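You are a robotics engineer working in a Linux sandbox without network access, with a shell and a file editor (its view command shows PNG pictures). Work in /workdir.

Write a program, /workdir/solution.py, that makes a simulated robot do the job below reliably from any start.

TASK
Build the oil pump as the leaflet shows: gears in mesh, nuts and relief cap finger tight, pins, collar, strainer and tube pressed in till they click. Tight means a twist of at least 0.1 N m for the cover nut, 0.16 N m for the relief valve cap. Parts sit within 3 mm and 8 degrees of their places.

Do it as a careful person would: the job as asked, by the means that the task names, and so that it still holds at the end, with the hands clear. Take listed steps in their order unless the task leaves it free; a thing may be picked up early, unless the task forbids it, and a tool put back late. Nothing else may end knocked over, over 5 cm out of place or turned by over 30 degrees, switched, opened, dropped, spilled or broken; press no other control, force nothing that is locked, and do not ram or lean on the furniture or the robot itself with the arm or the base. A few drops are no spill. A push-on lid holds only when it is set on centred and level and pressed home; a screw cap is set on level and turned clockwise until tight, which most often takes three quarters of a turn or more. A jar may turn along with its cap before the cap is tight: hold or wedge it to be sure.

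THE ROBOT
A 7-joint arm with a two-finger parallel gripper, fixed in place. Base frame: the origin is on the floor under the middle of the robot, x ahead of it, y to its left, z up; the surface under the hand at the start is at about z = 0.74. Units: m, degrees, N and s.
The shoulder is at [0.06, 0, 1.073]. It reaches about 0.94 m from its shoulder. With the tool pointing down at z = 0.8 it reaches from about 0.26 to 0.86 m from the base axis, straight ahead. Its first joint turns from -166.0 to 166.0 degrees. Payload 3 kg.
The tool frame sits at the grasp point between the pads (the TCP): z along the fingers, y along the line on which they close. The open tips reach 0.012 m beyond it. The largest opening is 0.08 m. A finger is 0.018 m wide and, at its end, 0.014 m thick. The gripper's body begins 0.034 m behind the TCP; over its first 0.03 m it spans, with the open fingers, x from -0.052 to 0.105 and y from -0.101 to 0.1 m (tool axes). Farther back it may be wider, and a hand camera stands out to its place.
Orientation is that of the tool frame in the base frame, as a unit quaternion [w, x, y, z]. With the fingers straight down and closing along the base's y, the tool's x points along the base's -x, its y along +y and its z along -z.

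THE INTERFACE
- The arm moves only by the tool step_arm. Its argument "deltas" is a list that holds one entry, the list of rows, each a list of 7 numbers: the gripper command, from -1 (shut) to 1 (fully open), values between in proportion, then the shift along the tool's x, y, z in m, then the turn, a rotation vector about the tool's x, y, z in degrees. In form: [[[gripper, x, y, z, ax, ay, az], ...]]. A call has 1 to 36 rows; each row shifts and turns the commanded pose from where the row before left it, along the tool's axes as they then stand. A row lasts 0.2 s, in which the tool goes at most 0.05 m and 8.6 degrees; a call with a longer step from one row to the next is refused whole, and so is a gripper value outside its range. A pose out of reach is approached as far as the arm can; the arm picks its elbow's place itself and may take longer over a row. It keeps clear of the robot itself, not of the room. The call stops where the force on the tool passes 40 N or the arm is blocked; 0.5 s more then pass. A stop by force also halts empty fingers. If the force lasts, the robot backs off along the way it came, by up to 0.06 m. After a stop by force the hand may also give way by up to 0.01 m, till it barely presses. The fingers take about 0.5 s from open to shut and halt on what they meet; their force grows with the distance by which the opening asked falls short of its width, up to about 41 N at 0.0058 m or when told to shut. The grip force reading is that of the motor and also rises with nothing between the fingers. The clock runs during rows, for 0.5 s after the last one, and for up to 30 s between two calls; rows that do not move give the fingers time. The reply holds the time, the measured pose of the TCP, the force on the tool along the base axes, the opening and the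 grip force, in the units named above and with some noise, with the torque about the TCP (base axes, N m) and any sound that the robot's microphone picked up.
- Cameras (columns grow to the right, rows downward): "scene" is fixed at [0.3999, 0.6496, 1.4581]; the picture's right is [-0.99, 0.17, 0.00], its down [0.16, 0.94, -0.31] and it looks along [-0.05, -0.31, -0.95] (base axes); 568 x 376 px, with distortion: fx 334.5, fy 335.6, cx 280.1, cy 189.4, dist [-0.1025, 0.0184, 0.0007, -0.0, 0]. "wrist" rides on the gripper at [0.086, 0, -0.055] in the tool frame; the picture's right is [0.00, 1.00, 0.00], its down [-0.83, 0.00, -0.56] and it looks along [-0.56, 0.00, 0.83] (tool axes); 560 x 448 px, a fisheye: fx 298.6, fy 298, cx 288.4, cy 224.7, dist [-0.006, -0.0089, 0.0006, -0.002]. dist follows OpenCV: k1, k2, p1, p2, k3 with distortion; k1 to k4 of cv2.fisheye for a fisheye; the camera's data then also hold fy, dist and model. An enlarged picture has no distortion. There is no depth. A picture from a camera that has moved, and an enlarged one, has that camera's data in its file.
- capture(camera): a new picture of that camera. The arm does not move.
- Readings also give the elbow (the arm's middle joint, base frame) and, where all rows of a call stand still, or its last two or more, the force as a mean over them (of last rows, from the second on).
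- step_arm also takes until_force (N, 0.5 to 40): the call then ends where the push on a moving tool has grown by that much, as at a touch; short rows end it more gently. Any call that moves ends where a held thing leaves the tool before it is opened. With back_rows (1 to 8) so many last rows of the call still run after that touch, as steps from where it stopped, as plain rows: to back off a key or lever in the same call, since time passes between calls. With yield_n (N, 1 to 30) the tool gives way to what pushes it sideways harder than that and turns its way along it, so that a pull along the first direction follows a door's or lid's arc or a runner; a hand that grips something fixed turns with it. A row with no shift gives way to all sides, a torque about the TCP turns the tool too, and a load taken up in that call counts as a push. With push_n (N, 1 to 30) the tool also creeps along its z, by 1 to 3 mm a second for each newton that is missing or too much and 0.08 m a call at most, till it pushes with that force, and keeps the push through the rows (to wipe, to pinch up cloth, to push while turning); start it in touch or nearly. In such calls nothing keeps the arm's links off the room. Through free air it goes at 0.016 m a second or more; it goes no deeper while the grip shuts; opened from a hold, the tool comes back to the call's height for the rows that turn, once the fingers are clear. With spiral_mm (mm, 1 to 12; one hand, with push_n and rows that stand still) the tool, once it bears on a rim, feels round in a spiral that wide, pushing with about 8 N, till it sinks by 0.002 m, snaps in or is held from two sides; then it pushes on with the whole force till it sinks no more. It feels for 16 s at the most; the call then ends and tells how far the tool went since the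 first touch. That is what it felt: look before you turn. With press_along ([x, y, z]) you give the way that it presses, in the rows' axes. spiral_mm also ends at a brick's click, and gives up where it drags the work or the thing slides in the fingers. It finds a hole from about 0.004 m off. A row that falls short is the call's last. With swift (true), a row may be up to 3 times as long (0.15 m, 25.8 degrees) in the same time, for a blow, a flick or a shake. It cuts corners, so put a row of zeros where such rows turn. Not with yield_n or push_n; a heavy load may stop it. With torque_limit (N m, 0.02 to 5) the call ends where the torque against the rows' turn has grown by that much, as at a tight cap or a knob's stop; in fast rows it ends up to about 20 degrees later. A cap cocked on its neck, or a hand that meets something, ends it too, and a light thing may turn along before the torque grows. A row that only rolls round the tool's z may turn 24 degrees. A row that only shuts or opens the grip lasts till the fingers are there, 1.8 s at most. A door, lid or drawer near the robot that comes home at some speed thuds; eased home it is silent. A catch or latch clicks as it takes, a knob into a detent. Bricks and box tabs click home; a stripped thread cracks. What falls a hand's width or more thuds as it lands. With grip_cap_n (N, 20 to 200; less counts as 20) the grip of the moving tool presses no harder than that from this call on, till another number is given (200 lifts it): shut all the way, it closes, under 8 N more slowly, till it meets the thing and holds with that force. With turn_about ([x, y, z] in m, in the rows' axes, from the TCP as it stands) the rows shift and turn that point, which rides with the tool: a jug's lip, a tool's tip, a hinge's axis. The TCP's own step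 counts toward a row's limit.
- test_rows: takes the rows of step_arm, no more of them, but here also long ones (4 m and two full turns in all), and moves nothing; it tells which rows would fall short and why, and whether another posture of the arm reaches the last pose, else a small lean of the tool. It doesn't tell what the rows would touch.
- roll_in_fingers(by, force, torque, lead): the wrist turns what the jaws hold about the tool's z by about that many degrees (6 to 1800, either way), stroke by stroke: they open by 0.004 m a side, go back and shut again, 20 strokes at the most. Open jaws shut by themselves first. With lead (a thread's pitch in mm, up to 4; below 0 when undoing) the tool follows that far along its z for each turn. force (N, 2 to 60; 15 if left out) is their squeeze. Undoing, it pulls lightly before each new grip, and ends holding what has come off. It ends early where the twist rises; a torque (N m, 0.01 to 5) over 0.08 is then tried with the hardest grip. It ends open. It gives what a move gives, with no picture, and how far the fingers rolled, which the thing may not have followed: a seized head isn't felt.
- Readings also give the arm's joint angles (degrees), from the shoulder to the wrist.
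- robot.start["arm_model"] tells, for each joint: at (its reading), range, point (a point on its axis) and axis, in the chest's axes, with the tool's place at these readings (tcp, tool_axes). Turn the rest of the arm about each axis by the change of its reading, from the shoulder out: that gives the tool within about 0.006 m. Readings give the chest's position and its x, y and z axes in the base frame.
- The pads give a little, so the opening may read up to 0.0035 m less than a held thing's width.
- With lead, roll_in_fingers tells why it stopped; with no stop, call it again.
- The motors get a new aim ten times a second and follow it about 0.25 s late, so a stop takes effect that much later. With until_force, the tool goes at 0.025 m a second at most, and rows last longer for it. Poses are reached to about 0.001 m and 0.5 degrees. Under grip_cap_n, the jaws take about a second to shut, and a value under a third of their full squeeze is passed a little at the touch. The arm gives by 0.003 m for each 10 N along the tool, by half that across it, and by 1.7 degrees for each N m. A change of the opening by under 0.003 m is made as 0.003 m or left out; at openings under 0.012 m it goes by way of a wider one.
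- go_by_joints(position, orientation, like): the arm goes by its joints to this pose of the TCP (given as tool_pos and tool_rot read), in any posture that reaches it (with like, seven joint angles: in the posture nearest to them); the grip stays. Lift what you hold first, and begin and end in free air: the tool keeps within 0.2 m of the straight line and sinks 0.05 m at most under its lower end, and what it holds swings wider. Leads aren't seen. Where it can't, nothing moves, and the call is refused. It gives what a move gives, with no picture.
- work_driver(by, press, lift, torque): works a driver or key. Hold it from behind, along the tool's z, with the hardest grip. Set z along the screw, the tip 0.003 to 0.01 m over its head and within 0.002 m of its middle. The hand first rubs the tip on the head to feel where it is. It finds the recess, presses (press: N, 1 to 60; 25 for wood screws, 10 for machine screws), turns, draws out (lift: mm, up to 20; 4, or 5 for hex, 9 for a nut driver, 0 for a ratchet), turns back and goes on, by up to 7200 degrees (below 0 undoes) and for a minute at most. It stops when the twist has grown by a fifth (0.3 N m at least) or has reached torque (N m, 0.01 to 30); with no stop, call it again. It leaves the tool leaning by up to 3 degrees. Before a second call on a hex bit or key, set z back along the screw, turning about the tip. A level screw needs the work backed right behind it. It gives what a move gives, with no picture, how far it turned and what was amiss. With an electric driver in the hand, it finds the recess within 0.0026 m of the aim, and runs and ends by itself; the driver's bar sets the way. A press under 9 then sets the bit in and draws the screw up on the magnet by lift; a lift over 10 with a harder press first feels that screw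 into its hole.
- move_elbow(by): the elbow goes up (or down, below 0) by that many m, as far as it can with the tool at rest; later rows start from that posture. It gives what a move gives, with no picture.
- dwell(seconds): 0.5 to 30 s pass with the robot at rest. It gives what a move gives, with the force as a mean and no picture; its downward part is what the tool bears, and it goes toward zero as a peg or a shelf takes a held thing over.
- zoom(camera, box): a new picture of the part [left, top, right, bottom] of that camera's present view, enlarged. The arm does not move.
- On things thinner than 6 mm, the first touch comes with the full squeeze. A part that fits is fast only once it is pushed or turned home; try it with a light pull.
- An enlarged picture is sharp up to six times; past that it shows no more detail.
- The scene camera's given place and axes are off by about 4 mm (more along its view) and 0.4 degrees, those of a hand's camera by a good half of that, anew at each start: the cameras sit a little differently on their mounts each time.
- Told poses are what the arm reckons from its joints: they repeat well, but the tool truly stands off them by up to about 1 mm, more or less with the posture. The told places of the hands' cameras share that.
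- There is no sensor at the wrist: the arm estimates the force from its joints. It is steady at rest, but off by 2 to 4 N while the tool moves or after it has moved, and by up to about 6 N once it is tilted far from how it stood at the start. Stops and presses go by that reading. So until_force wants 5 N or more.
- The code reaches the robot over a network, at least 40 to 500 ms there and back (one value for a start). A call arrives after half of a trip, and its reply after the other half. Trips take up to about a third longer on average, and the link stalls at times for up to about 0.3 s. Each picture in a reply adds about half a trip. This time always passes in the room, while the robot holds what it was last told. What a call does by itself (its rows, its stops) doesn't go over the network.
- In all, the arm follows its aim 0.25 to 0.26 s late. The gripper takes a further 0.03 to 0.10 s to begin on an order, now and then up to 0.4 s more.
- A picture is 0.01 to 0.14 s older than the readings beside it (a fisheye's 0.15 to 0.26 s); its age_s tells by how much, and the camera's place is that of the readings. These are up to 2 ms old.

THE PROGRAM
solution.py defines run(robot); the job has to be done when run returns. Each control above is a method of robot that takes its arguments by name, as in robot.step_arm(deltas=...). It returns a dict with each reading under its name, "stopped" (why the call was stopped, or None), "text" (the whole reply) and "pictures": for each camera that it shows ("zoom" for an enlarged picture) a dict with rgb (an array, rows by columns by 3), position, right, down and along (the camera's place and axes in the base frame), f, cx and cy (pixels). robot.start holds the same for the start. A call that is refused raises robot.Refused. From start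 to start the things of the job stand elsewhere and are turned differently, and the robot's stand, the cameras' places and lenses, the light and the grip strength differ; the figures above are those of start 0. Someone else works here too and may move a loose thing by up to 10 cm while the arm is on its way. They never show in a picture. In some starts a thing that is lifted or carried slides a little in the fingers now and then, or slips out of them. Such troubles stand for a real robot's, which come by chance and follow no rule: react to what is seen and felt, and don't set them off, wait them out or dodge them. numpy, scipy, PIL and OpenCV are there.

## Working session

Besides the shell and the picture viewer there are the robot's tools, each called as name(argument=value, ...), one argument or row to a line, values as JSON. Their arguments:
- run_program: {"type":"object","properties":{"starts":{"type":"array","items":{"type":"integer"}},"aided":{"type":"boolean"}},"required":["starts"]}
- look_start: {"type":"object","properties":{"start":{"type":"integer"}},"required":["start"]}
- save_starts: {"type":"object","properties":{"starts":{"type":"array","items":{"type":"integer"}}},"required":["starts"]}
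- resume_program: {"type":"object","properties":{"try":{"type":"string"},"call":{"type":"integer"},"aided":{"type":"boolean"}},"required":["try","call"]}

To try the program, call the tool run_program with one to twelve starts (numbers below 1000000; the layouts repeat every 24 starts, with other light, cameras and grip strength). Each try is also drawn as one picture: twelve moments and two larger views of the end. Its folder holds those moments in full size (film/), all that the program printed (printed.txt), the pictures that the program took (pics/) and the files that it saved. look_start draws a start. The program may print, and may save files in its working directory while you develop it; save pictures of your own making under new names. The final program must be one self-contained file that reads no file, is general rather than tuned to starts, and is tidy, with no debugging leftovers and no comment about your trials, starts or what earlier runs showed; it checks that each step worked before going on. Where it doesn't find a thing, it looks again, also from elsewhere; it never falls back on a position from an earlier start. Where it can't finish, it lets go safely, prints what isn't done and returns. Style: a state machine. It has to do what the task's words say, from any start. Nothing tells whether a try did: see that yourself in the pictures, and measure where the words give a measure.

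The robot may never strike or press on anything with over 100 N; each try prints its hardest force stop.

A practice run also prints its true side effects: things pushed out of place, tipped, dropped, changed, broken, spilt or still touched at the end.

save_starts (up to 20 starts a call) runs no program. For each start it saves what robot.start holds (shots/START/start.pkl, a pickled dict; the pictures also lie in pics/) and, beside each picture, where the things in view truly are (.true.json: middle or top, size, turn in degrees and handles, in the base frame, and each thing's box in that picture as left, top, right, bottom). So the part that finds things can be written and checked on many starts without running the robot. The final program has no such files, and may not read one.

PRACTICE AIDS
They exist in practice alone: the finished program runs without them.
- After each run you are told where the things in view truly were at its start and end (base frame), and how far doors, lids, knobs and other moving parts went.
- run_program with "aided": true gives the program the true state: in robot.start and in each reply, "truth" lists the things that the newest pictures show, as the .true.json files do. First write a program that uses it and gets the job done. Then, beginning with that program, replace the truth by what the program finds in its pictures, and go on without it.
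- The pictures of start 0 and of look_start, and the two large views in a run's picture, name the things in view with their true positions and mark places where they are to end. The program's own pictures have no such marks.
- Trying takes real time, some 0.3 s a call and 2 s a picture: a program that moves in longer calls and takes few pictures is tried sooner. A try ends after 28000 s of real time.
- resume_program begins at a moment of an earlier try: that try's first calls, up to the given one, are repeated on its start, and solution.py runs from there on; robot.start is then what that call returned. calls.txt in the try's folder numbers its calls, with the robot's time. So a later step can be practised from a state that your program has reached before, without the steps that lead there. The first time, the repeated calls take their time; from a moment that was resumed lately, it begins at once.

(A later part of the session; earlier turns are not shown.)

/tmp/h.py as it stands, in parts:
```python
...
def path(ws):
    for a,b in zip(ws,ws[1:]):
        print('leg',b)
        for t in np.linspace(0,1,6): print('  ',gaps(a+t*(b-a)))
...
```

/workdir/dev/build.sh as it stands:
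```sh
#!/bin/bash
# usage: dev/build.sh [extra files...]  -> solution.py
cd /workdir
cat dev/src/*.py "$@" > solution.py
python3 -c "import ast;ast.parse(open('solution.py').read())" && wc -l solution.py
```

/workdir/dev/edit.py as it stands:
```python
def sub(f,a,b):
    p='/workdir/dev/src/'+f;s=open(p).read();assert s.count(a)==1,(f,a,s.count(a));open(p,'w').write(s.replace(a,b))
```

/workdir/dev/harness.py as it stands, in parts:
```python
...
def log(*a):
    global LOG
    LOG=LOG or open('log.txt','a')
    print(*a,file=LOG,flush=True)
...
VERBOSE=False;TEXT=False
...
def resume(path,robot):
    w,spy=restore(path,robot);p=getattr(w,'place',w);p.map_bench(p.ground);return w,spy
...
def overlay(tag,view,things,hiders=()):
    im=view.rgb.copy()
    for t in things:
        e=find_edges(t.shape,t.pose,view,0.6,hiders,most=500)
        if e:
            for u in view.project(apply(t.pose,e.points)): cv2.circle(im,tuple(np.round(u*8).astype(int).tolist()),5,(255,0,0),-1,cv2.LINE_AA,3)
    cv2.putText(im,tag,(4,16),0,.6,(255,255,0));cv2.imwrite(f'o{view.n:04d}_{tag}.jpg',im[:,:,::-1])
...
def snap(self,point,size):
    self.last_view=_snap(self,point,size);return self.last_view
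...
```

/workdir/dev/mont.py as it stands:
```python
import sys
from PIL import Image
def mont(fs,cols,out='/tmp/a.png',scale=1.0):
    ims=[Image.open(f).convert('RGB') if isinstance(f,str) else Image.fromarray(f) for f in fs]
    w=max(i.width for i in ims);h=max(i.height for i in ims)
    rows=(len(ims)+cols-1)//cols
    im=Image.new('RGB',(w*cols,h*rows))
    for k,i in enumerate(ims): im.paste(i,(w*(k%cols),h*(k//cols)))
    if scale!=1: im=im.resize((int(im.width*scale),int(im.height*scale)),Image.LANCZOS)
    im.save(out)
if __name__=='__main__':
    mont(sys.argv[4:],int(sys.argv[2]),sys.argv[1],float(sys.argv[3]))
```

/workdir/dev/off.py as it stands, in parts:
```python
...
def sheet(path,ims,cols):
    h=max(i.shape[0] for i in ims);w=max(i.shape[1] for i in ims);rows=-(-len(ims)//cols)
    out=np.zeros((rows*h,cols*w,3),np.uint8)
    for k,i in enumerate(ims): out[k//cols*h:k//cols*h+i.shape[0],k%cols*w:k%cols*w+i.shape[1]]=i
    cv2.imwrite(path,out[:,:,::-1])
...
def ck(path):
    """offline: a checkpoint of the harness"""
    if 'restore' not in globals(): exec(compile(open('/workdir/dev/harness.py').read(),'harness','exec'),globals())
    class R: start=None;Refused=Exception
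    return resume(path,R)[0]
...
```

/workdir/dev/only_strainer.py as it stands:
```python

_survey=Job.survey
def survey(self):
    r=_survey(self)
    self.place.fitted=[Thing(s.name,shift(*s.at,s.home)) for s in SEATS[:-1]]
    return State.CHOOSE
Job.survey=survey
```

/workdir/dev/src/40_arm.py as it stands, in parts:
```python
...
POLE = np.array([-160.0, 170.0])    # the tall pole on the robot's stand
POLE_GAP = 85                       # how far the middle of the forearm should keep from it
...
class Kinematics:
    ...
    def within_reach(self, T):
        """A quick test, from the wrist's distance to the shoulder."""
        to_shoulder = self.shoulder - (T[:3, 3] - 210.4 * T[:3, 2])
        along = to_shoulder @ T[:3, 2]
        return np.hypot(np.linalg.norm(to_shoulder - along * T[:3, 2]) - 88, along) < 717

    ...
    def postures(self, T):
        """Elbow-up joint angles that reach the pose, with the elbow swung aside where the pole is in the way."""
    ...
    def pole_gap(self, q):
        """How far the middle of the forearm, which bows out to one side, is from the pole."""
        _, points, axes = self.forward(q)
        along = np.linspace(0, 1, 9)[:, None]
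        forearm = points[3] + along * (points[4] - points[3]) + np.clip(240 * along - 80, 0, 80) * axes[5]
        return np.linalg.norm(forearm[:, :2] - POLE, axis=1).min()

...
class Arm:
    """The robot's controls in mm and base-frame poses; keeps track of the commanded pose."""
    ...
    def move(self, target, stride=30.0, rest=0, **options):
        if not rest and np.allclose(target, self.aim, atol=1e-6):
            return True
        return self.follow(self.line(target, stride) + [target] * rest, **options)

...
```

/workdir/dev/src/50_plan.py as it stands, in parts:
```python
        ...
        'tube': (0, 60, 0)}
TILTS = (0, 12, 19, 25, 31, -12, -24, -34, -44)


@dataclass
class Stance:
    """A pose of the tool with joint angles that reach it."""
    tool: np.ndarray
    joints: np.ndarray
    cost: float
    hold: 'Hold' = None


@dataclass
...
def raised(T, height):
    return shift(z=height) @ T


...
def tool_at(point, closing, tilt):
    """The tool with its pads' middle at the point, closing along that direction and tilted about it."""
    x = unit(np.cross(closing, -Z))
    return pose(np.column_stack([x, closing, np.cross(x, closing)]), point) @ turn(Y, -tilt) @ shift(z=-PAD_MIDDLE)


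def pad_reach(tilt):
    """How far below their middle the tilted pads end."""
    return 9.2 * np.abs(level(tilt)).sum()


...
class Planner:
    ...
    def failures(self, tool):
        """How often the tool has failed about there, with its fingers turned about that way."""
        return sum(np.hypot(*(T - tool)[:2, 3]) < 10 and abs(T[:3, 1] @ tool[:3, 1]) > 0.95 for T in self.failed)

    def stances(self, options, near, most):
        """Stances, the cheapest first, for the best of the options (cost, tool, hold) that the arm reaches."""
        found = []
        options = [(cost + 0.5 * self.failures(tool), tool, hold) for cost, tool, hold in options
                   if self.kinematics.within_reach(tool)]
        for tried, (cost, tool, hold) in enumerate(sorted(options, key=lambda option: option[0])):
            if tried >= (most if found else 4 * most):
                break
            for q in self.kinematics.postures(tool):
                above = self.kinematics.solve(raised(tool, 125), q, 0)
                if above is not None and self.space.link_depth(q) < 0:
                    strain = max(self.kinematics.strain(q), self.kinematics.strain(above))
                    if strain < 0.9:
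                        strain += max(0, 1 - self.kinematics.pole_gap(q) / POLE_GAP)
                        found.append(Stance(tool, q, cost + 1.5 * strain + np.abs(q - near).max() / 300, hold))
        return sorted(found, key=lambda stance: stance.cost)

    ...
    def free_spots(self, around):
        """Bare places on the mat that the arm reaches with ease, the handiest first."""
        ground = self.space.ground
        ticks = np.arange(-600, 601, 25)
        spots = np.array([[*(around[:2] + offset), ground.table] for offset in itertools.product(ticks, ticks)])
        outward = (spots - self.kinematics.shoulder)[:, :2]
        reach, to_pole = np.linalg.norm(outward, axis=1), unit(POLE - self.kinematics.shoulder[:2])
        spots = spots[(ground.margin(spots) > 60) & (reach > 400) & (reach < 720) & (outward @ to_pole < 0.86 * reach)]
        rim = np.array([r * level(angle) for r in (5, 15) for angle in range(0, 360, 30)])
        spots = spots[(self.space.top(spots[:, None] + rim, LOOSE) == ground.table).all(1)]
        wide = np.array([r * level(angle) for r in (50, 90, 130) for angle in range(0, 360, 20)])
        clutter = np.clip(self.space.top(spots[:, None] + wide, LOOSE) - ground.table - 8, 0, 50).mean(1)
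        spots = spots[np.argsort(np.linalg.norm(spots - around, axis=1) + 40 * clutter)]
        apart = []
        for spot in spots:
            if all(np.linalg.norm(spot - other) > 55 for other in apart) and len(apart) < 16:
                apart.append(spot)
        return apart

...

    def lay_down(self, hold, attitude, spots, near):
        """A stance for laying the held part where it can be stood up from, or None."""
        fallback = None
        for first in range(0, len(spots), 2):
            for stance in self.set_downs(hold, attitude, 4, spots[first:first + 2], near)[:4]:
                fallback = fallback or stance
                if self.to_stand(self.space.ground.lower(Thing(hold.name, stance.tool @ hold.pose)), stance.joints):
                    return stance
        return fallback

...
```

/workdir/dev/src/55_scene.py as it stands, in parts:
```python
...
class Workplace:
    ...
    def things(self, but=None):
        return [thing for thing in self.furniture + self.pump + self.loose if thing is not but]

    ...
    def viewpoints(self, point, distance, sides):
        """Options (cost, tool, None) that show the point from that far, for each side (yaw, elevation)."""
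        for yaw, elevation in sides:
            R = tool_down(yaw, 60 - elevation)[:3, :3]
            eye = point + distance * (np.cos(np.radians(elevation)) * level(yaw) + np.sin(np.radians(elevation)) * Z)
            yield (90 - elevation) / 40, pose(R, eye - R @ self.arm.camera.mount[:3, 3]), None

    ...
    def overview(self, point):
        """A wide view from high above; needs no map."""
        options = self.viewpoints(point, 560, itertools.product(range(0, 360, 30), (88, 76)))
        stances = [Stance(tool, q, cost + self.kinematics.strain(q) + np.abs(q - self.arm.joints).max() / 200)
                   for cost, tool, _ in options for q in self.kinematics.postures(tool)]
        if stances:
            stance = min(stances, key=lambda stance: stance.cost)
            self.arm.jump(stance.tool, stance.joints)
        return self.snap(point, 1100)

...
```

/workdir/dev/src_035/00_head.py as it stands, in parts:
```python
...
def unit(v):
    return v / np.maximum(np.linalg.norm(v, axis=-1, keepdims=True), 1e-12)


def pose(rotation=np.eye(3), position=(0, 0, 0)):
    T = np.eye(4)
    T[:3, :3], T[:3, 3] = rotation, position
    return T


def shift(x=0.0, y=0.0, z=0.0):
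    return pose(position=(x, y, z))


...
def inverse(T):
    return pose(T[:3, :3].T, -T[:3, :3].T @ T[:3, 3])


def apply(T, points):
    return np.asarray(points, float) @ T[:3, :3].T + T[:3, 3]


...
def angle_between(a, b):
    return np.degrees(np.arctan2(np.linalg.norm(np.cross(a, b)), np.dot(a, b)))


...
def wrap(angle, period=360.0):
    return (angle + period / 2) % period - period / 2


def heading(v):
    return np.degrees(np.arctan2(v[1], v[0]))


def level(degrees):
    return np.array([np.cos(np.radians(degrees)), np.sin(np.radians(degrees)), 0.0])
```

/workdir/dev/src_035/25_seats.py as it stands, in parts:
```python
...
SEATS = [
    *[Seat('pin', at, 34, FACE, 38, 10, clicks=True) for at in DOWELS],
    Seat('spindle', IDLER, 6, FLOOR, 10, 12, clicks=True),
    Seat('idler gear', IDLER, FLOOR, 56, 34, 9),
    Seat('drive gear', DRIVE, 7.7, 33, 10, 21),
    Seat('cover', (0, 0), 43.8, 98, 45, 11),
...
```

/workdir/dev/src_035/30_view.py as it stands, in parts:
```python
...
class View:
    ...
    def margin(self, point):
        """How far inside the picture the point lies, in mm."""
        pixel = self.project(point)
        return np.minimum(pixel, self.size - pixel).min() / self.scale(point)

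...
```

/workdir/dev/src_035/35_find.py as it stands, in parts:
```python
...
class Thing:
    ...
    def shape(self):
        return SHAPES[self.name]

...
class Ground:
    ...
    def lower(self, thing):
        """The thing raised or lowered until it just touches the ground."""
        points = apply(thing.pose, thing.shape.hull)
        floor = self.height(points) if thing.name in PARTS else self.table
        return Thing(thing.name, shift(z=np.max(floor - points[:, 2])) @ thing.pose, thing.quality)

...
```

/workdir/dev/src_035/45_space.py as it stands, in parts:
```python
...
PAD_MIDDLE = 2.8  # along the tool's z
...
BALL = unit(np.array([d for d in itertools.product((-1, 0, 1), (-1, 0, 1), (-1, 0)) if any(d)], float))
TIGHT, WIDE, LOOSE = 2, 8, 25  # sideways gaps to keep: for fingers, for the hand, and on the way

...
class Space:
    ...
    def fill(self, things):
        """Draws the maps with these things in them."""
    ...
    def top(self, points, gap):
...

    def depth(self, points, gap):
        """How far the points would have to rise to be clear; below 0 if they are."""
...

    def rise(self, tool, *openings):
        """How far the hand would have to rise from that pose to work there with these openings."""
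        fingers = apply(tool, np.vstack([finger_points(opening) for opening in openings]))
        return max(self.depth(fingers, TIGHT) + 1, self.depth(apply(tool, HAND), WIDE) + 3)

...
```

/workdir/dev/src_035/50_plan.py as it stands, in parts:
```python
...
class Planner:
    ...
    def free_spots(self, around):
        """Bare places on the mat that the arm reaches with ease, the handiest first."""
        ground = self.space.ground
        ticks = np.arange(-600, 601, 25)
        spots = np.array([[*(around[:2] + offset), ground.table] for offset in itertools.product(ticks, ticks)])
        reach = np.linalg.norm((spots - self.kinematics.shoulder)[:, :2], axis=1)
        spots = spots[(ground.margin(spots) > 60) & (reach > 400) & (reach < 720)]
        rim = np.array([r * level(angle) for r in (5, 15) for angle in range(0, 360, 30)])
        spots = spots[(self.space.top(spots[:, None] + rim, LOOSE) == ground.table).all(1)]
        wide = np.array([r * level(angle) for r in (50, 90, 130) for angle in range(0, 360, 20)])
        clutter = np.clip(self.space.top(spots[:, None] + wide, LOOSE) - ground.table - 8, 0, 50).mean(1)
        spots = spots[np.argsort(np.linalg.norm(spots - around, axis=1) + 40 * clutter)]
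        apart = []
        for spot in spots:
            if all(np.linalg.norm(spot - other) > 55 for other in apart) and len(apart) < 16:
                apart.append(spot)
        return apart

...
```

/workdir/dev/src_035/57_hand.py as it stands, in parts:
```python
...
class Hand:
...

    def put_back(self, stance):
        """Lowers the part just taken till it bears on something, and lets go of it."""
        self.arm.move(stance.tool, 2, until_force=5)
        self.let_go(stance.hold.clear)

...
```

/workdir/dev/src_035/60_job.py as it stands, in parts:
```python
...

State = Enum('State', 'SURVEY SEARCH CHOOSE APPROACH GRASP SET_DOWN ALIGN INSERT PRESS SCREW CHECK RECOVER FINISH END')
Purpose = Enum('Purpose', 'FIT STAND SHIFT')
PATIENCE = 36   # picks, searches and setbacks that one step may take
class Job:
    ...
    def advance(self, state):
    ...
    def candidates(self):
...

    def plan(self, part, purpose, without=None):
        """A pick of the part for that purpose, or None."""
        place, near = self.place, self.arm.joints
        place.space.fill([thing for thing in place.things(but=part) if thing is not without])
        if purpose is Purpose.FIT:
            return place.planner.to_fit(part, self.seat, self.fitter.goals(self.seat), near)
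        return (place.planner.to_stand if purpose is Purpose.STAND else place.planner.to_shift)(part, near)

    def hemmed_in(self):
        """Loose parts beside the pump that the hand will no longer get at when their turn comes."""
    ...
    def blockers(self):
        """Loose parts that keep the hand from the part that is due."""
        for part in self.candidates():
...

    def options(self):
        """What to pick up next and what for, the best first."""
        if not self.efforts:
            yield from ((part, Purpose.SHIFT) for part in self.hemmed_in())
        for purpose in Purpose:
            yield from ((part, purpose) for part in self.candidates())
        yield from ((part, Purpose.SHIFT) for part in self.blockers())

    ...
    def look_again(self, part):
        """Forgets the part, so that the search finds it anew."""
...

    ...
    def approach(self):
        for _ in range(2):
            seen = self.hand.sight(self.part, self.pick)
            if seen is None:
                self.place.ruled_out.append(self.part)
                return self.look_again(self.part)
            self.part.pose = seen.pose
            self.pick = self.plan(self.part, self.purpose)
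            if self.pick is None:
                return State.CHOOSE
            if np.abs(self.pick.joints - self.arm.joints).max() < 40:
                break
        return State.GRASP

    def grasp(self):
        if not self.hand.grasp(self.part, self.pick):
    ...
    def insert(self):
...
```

View /tmp/a.png

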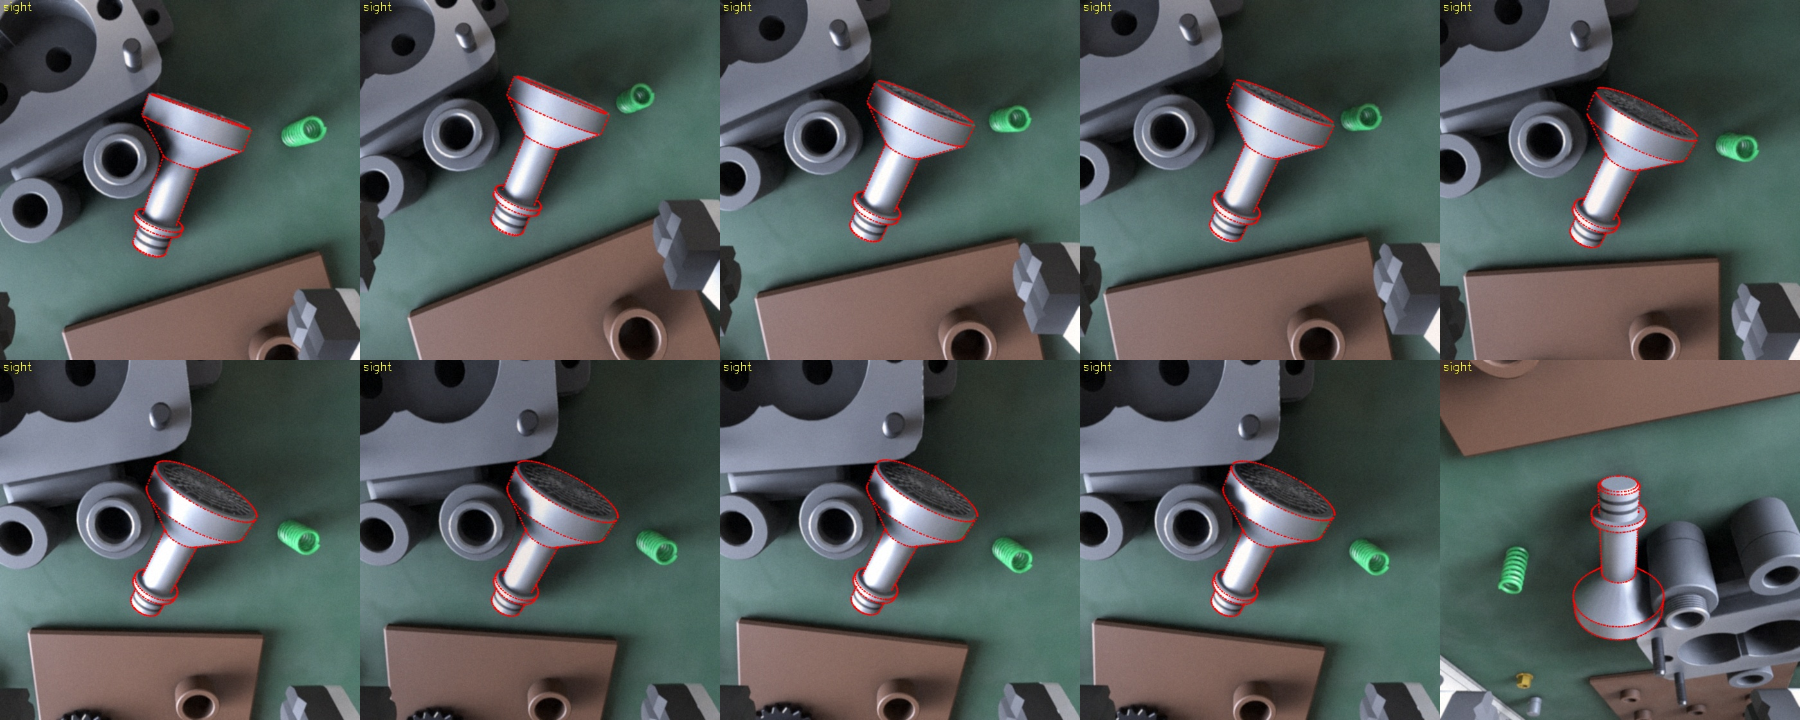

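```bash
cd /workdir; cat > /tmp/x.py <<'E'

CK='/workdir/runs/041_start44/ck_0068_s16.pkl';VERBOSE=True
_so=Arm.set_opening
def set_opening(self,width,**k):
    if width==0: overlay('open',JOB.place.snap(apply(self.tool,[0,0,0]),120),[JOB.part])
    r=_so(self,width,**k)
    if width==0:
        h=JOB.pick.hold;log('  HOLD',h.width,h.clear,apply(inverse(h.pose),[0,0,PAD_MIDDLE]),'opening',self.opening)
        overlay('shut',JOB.place.snap(apply(self.tool,[0,0,0]),120),[JOB.part])
    return r
Arm.set_opening=set_opening
def run(robot):
    global JOB
    job,spy=resume(CK,robot);JOB=job;state=State.CHOOSE
    job.place.fitted=[Thing(s.name,shift(*s.at,s.home)) for s in SEATS[:-1]]
    while job.efforts['picks']<4 and state is not State.SET_DOWN: state=job.advance(state)
E
dev/build.sh dev/harness.py dev/joblog.py /tmp/x.py
```

```text
2788 solution.py
```

resume_program(
  try="041_start44",
  call=68,
  aided=true,
)

```text
start 44: the program ran to its end; ended at 103 s after 15 calls; force stops 0; side effects: op strainer is still touched; picture: runs/042_start44/film.png
truly, at the start (base frame, m): oil pump body middle [0.172, 0.495, 0.774], turned -81.0 degrees; idler gear middle [-0.229, 0.625, 0.752], turned -161.0 degrees; drive gear middle [-0.103, 0.344, 0.785], turned 62.0 degrees; pump cover middle [0.391, 0.358, 0.753], turned -29.0 degrees; relief plunger middle [0.002, 0.731, 0.751], turned 11.0 degrees; relief spring middle [0.251, 0.629, 0.755], turned 75.0 degrees; drive sprocket middle [0.405, 0.492, 0.756], turned -136.0 degrees; idler spindle middle [-0.234, 0.42, 0.747], turned -30.0 degrees; dowel pin middle [0.032, 0.412, 0.746], turned -82.0 degrees; dowel pin middle [0.205, 0.317, 0.746], turned -1.0 degrees; cover nut middle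 [0.068, 0.714, 0.746], turned -45.0 degrees; cover nut middle [0.373, 0.733, 0.746], turned -103.0 degrees; cover nut middle [0.416, 0.701, 0.746], turned 109.0 degrees; cover nut middle [0.262, 0.358, 0.746], turned -2.0 degrees; relief valve cap middle [0.156, 0.35, 0.752], turned -148.0 degrees; retaining collar middle [0.55, 0.352, 0.746], turned -31.0 degrees
truly, at the end (base frame, m): oil pump body middle [0.172, 0.495, 0.774], turned -81.0 degrees; idler gear middle [-0.229, 0.625, 0.752], turned -161.0 degrees; drive gear middle [-0.103, 0.344, 0.785], turned 62.0 degrees; relief plunger middle [0.002, 0.731, 0.751], turned 11.0 degrees; relief spring middle [0.251, 0.629, 0.755], turned 75.0 degrees; drive sprocket middle [0.405, 0.492, 0.756], turned -136.0 degrees; idler spindle middle [-0.234, 0.42, 0.747], turned -30.0 degrees; dowel pin middle [0.032, 0.412, 0.746], turned -82.0 degrees; dowel pin middle [0.205, 0.317, 0.746], turned -1.0 degrees; cover nut middle [0.068, 0.714, 0.746], turned -45.0 degrees; cover nut middle [0.373, 0.733, 0.746], turned -103.0 degrees; cover nut middle [0.416, 0.701, 0.746], turned 109.0 degrees; cover nut middle [0.262, 0.358, 0.746], turned -2.0 degrees; relief valve cap middle [0.156, 0.35, 0.752], turned -148.0 degrees; retaining collar middle [0.55, 0.352, 0.746], turned -31.0 degrees; pickup strainer middle [0.255, 0.551, 0.778], turned 50.0 degrees
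```

```bash
cd /workdir; d=$(ls -d runs/*_start44* | tail -1); echo $d; grep -v "^      " $d/log.txt | cut -c1-200; python - <<E
exec(open('/workdir/dev/off.py').read())
fs=sorted(glob.glob('$d/o*_open.jpg')+glob.glob('$d/o*_shut.jpg'))[:8]
sheet('/tmp/a.png',[cv2.resize(cv2.imread(f)[:,:,::-1],(480,480)) for f in fs],4)
E
```

```text
runs/042_start44
[68 t0] step 16 choose -> APPROACH cpu 1.9 strainer q0.60 at [253.9 551.  761.7] lean 75.6 SHIFT joints [ 49.  41.  11. 112.  39.  44.  45.]
   [69 t86.9] go_by_joints  {} p [288.7 525.2 874.6] F [-0.7 -0.1 -0.7] M [ 0.28 -0.12  0.23] w 80.0 g 0  
   [70 t87.6] step_arm 1 {} p [288.9 525.5 867.3] F [-1.5 -1.1  0.6] M [ 0.24 -0.35  0.09] w 80.0 g 0  
   [71 t88.7] dwell  {} p [288.6 525.1 866.3] F [-0.  -1.6  0.3] M [ 0.26 -0.23  0.04] w 80.0 g 0  
 sight strainer q0.60 at [253.9 551.  761.7] lean 75.6 -> strainer q0.60 at [253.9 551.2 761.7] lean 74.1 truth: none
[72 t89] step 16 approach -> GRASP cpu 1.9 
   [73 t91.9] step_arm 1 {} p [289.1 525.6 866.6] F [-0.5 -1.9  0. ] M [ 0.48 -0.27 -0.03] w 38.1 g 0  
   [74 t93.1] step_arm 3 {} p [288.9 525.7 821.4] F [-0.5 -0.8  0.2] M [ 0.14 -0.24  0.11] w 38.1 g 0  
   [75 t97.0] step_arm 17 {'until_force': 8} p [289.5 526.3 757.6] F [-0.9  0.   0. ] M [ 0.21 -0.32  0.27] w 38.1 g 0  
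   [76 t98.1] dwell  {} p [289.5 526.3 757.8] F [-0.9  0.1  0.1] M [ 0.2  -0.31  0.29] w 38.1 g 0  
   [78 t99.4] step_arm 1 {} p [290.9 527.  758.5] F [ 0.6  1.5 -0. ] M [ 0.2  -0.13 -0.26] w 20.3 g 44  
  HOLD 24.0 38.0 [-4.62 -3.05 -1.42] opening 20.299999999999997
   [79 t100.5] dwell  {} p [290.9 527.  758.5] F [ 1.7  2.4 -0.4] M [ 0.2  -0.13 -0.27] w 20.3 g 45  
   [81 t101.6] step_arm 2 {} p [293.2 526.  788.7] F [6.2 0.7 0.1] M [ 0.38 -0.23 -0.31] w 20.2 g 45  
   [82 t102.6] dwell  {} p [293.2 526.3 788.8] F [ 5.5  0.4 -0.2] M [ 0.39 -0.34 -0.24] w 20.2 g 44  
 inspect strainer support 0.3845027078975158 moved [-7.23 -0.24 16.78] turned [  0.06 -19.4   -0.33] centre in tool [30.62 11.49 38.66] world [253.47 552.72 773.65] lean 92.5 truth: none
[83 t103] step 16 grasp -> SET_DOWN cpu 0.6 
```

View /tmp/a.png

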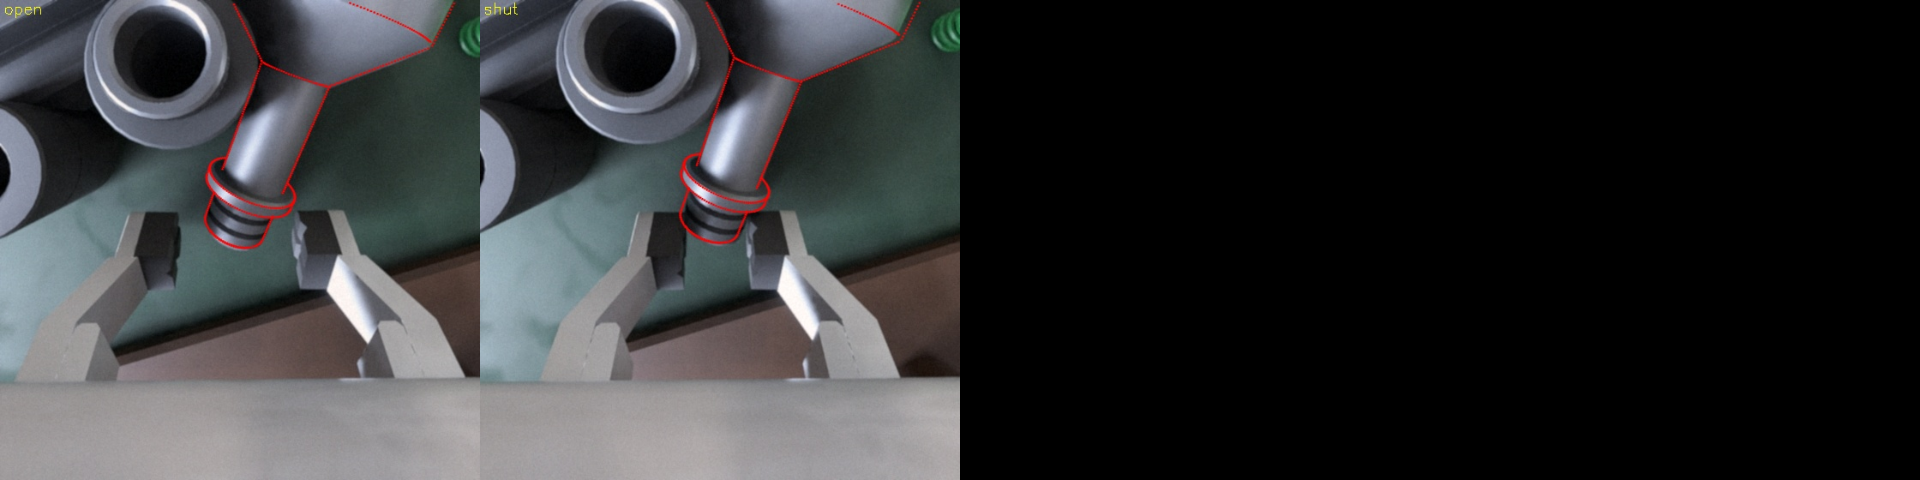

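```bash
cd /workdir
cp dev/src_035/50_plan.py dev/src/50_plan.py; cat > /tmp/e.py <<'E'
import sys;sys.path.insert(0,'/workdir/dev')
from edit import sub
sub('50_plan.py','''        reach = np.linalg.norm((spots - self.kinematics.shoulder)[:, :2], axis=1)
        spots = spots[(ground.margin(spots) > 60) & (reach > 400) & (reach < 720)]''','''        outward = (spots - self.kinematics.shoulder)[:, :2]
        reach, to_pole = np.linalg.norm(outward, axis=1), unit(POLE - self.kinematics.shoulder[:2])
        spots = spots[(ground.margin(spots) > 60) & (reach > 400) & (reach < 720) & (outward @ to_pole < 0.86 * reach)]''')
sub('50_plan.py','''    hold: 'Hold' = None
''','''    hold: 'Hold' = None
    stroke: np.ndarray = None   # the way on from there, for a nudge
''')
sub('50_plan.py','''        """Stances, the cheapest first, for the best of the options (cost, tool, hold) that the arm reaches."""
        found = []
        options = [(cost + 0.5 * self.failures(tool), tool, hold) for cost, tool, hold in options
                   if self.kinematics.within_reach(tool)]
        for tried, (cost, tool, hold) in enumerate(sorted(options, key=lambda option: option[0])):''','''        """Stances, the cheapest first, for the best of the options (cost, tool, hold, stroke) that the arm reaches."""
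        found = []
        options = [(cost + 0.5 * self.failures(tool), tool, rest) for cost, tool, *rest in options
                   if self.kinematics.within_reach(tool)]
        for tried, (cost, tool, rest) in enumerate(sorted(options, key=lambda option: option[0])):''')
sub('50_plan.py','''                    if strain < 0.9:
                        found.append(Stance(tool, q, cost + 1.5 * strain + np.abs(q - near).max() / 300, hold))''','''                    cramp = max(0, 1 - min(map(self.kinematics.pole_gap, (q, above))) / POLE_GAP)
                    if strain < 0.9 and cramp < 0.5:
                        effort = 1.5 * (strain + cramp) + np.abs(q - near).max() / 300
                        found.append(Stance(tool, q, cost + effort, *rest))''')
sub('50_plan.py','''        wide = np.array([r * level(angle) for r in (50, 90, 130) for angle in range(0, 360, 20)])
        clutter = np.clip(self.space.top(spots[:, None] + wide, LOOSE) - ground.table - 8, 0, 50).mean(1)
        spots = spots[np.argsort(np.linalg.norm(spots - around, axis=1) + 40 * clutter)]''','''        spots = spots[np.argsort(np.linalg.norm(spots - around, axis=1) + 40 * self.space.clutter(spots))]''')
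sub('45_space.py','''    def rise(self, tool, *openings):''','''    def clutter(self, spots):
        """The mean height of what stands round each spot."""
        return np.clip(self.top(spots[..., None, :] + SURROUNDS, LOOSE) - self.ground.table - 8, 0, 50).mean(-1)

    def rise(self, tool, *openings):''')
sub('45_space.py','''TIGHT, WIDE, LOOSE =''','''SURROUNDS = np.array([radius * level(angle) for radius in (50, 90, 130) for angle in range(0, 360, 20)])
TIGHT, WIDE, LOOSE =''')
sub('50_plan.py','''    def lay_down(self, hold, attitude, spots, near):''','''    def pushes(self, thing):
        """Points of the part at which it can be pushed into more open ground: (cost, point, direction)."""
        hull = apply(thing.pose, thing.shape.hull)
        for yaw in range(0, 360, 20):
            way, sideways = level(yaw), hull @ level(yaw + 90)
            ahead = np.vstack([hull + share * NUDGE * way for share in (0.4, 0.7, 1)])
            if self.space.depth(ahead, TIGHT) > 3 or self.space.ground.margin(ahead).min() < 30:
                continue
            for aside in np.linspace(sideways.min() + 5, sideways.max() - 5, int(np.ptp(sideways) // 20) + 1):
                point = min(hull[np.abs(sideways - aside) < 6], key=lambda point: point @ way)
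                yield self.space.clutter(point + NUDGE * way) / 5, point, way

    def to_nudge(self, thing, near):
        """A stance beside a part that no grip gets at, from which the shut fingers can push it free; or None."""
        space, floor = self.space, apply(thing.pose, thing.shape.hull)[:, 2].min()
        clear, options = [], []
        for (cost, point, way), yaw, tilt in itertools.product(self.pushes(thing), range(0, 360, 30), (0, 24, -24)):
            tool = tool_at(np.r_[point[:2], floor + pad_reach(tilt) + 2], level(yaw), tilt)
            rise = max(0, *(space.rise(shift(*share * NUDGE * way) @ tool, 0) for share in (0.7, 0.35, 0, -0.3)))
            if rise < point[2] - floor - 3:
                clear.append((cost + abs(tilt) / 60 + rise / 15, raised(tool, rise), way))
        space.fill(space.things + [thing])
        for cost, tool, way in clear:
            for back in (14, 20, 26):
                start = shift(*-back * way) @ tool
                if space.rise(start, 0) <= 0:
                    options.append((cost + back / 30, start, None, (back + 0.7 * NUDGE) * way))
                    break
        return next(iter(self.stances(options, near, 16)), None)

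    def lay_down(self, hold, attitude, spots, near):''')
sub('50_plan.py','''TILTS = (0, 12, 19, 25, 31, -12, -24, -34, -44)
''','''TILTS = (0, 12, 19, 25, 31, -12, -24, -34, -44)
NUDGE = 40  # about how far a part is pushed at a time
''')
sub('57_hand.py','''    def put_back(self, stance):''','''    def nudge(self, stance):
        """Pushes a part along the bench with the shut fingers."""
        arm = self.arm
        arm.asked = 0.0
        arm.move(raised(stance.tool, max(arm.aim[2, 3] - stance.tool[2, 3], 50)), rest=5)
        if arm.move(stance.tool, 4, until_force=8):
            arm.move(shift(*stance.stroke) @ stance.tool, 3, until_force=8)
            arm.move(shift(*-5 * unit(stance.stroke)) @ arm.aim)
        arm.move(raised(arm.aim, 100), 15)

    def put_back(self, stance):''')
sub('60_job.py',"""State = Enum('State', 'SURVEY SEARCH CHOOSE APPROACH GRASP SET_DOWN ALIGN INSERT PRESS SCREW CHECK RECOVER FINISH END')
Purpose = Enum('Purpose', 'FIT STAND SHIFT')""","""State = Enum('State', 'SURVEY SEARCH CHOOSE APPROACH NUDGE GRASP SET_DOWN ALIGN INSERT PRESS SCREW CHECK RECOVER '
                      'FINISH END')
Purpose = Enum('Purpose', 'FIT STAND SHIFT NUDGE')""")
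sub('60_job.py','''        """A pick of the part for that purpose, or None."""''','''        """A stance at the part for that purpose, or None."""''')
sub('60_job.py','''        return (place.planner.to_stand if purpose is Purpose.STAND else place.planner.to_shift)(part, near)''','''        return getattr(place.planner, 'to_' + purpose.name.lower())(part, near)''')
sub('60_job.py','''            yield from ((part, Purpose.SHIFT) for part in self.hemmed_in())
        for purpose in Purpose:
            yield from ((part, purpose) for part in self.candidates())
        yield from ((part, Purpose.SHIFT) for part in self.blockers())''','''            yield from ((part, purpose) for part in self.hemmed_in() for purpose in (Purpose.SHIFT, Purpose.NUDGE))
        for purpose in (Purpose.FIT, Purpose.STAND, Purpose.SHIFT):
            yield from ((part, purpose) for part in self.candidates())
        yield from ((part, Purpose.SHIFT) for part in self.blockers())
        yield from ((part, Purpose.NUDGE) for part in self.candidates())''')
sub('60_job.py','''        return State.GRASP

    def grasp(self):''','''        return State.NUDGE if self.purpose is Purpose.NUDGE else State.GRASP

    def nudge(self):
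        self.place.planner.failed.append(self.pick.tool)
        self.hand.nudge(self.pick)
        return self.look_again(self.part)

    def grasp(self):''')
sub('55_scene.py',"yield (90 - elevation) / 40, pose(R, eye - R @ self.arm.camera.mount[:3, 3]), None","yield (90 - elevation) / 40, pose(R, eye - R @ self.arm.camera.mount[:3, 3])")
sub('55_scene.py',"Options (cost, tool, None) that","Options (cost, tool) that")
sub('55_scene.py',"""                   for cost, tool, _ in options for q in self.kinematics.postures(tool)]""","""                   for cost, tool in options for q in self.kinematics.postures(tool)
                   if self.kinematics.pole_gap(q) > POLE_GAP]""")
E
python /tmp/e.py; awk 'length>120' dev/src/*.py; grep -n "viewpoints\|\.stances(" dev/src/*.py | cut -c1-150
cat > /tmp/g.py <<'E'
exec(open('/workdir/dev/off.py').read())
job=ck(glob.glob('runs/041_start20/ck_*s16.pkl')[0]);p=job.place;pl=p.planner
t=[t for t in p.loose if t.name=='strainer'][0];a=heading(t.pose[:3,2]);print('axis',a)
for late in (0,1):
  if late: p.fitted=[Thing(s.name,shift(*s.at,s.home)) for s in SEATS[:-1]];p.loose=[t]
  for k in range(3):
    p.space.fill(p.things(but=t));t0=time.time();s=pl.to_nudge(t,p.arm.joints)
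    print(late,f'{time.time()-t0:.1f}s',s and (round(s.cost,2),apply(inverse(t.pose),s.tool[:3,3]).round(),round(wrap(heading(s.stroke)-a)),round(np.linalg.norm(s.stroke)),'tilt',round(angle_between(s.tool[:3,2],-Z)),'z',s.tool[2,3].round(),'closing',round(wrap(heading(s.tool[:3,1])-a)),s.joints.round()))
    if s: pl.failed.append(s.tool)
  pl.failed=[]
E
python /tmp/g.py
```

```text
dev/src/50_plan.py:255:        return self.stances(options, near, 10)
dev/src/50_plan.py:292:        for pick in self.stances(self.pick_options(thing, fitting_grips(thing, seat.bite)), near, 12)[:6]:
dev/src/50_plan.py:307:        for pick in self.stances(options, near, 16)[:4]:
dev/src/50_plan.py:315:            picks = self.stances(self.pick_options(thing, grips(thing)), near, 16)
dev/src/50_plan.py:348:        return next(iter(self.stances(options, near, 16)), None)
dev/src/55_scene.py:66:    def viewpoints(self, point, distance, sides):
dev/src/55_scene.py:76:        options = [o for o in self.viewpoints(point, distance, sides) if self.space.travel_rise(o[1], 80, NO_LOAD) < 0]
dev/src/55_scene.py:77:        for stance in self.planner.stances(options, self.arm.joints, 12)[:1]:
dev/src/55_scene.py:88:        options = self.viewpoints(point, 560, itertools.product(range(0, 360, 30), (88, 76)))
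axis 140.9202789983734
0 0.2s (np.float64(4.4), array([-11.,  19., -15.]), -41, 48, 'tilt', 24, 'z', np.float64(758.0), 'closing', -51, array([ 55.,  37.,   7., 115.,  25.,  43.,  40.]))
0 0.2s (np.float64(4.9), array([-11.,  19., -15.]), -41, 48, 'tilt', 24, 'z', np.float64(758.0), 'closing', -51, array([ 55.,  37.,   7., 115.,  25.,  43.,  40.]))
0 0.2s (np.float64(5.37), array([-14.,  11., -25.]), -21, 54, 'tilt', 24, 'z', np.float64(758.0), 'closing', -51, array([ 54.,  38.,   6., 114.,  24.,  44.,  39.]))
1 0.4s (np.float64(3.96), array([-11.,  19., -15.]), -41, 48, 'tilt', 24, 'z', np.float64(758.0), 'closing', -51, array([ 55.,  37.,   7., 115.,  25.,  43.,  40.]))
1 0.4s (np.float64(4.46), array([-11.,  19., -15.]), -41, 48, 'tilt', 24, 'z', np.float64(758.0), 'closing', -51, array([ 55.,  37.,   7., 115.,  25.,  43.,  40.]))
1 0.4s (np.float64(4.89), array([-14.,  11., -25.]), -21, 54, 'tilt', 24, 'z', np.float64(758.0), 'closing', -51, array([ 54.,  38.,   6., 114.,  24.,  44.,  39.]))
```

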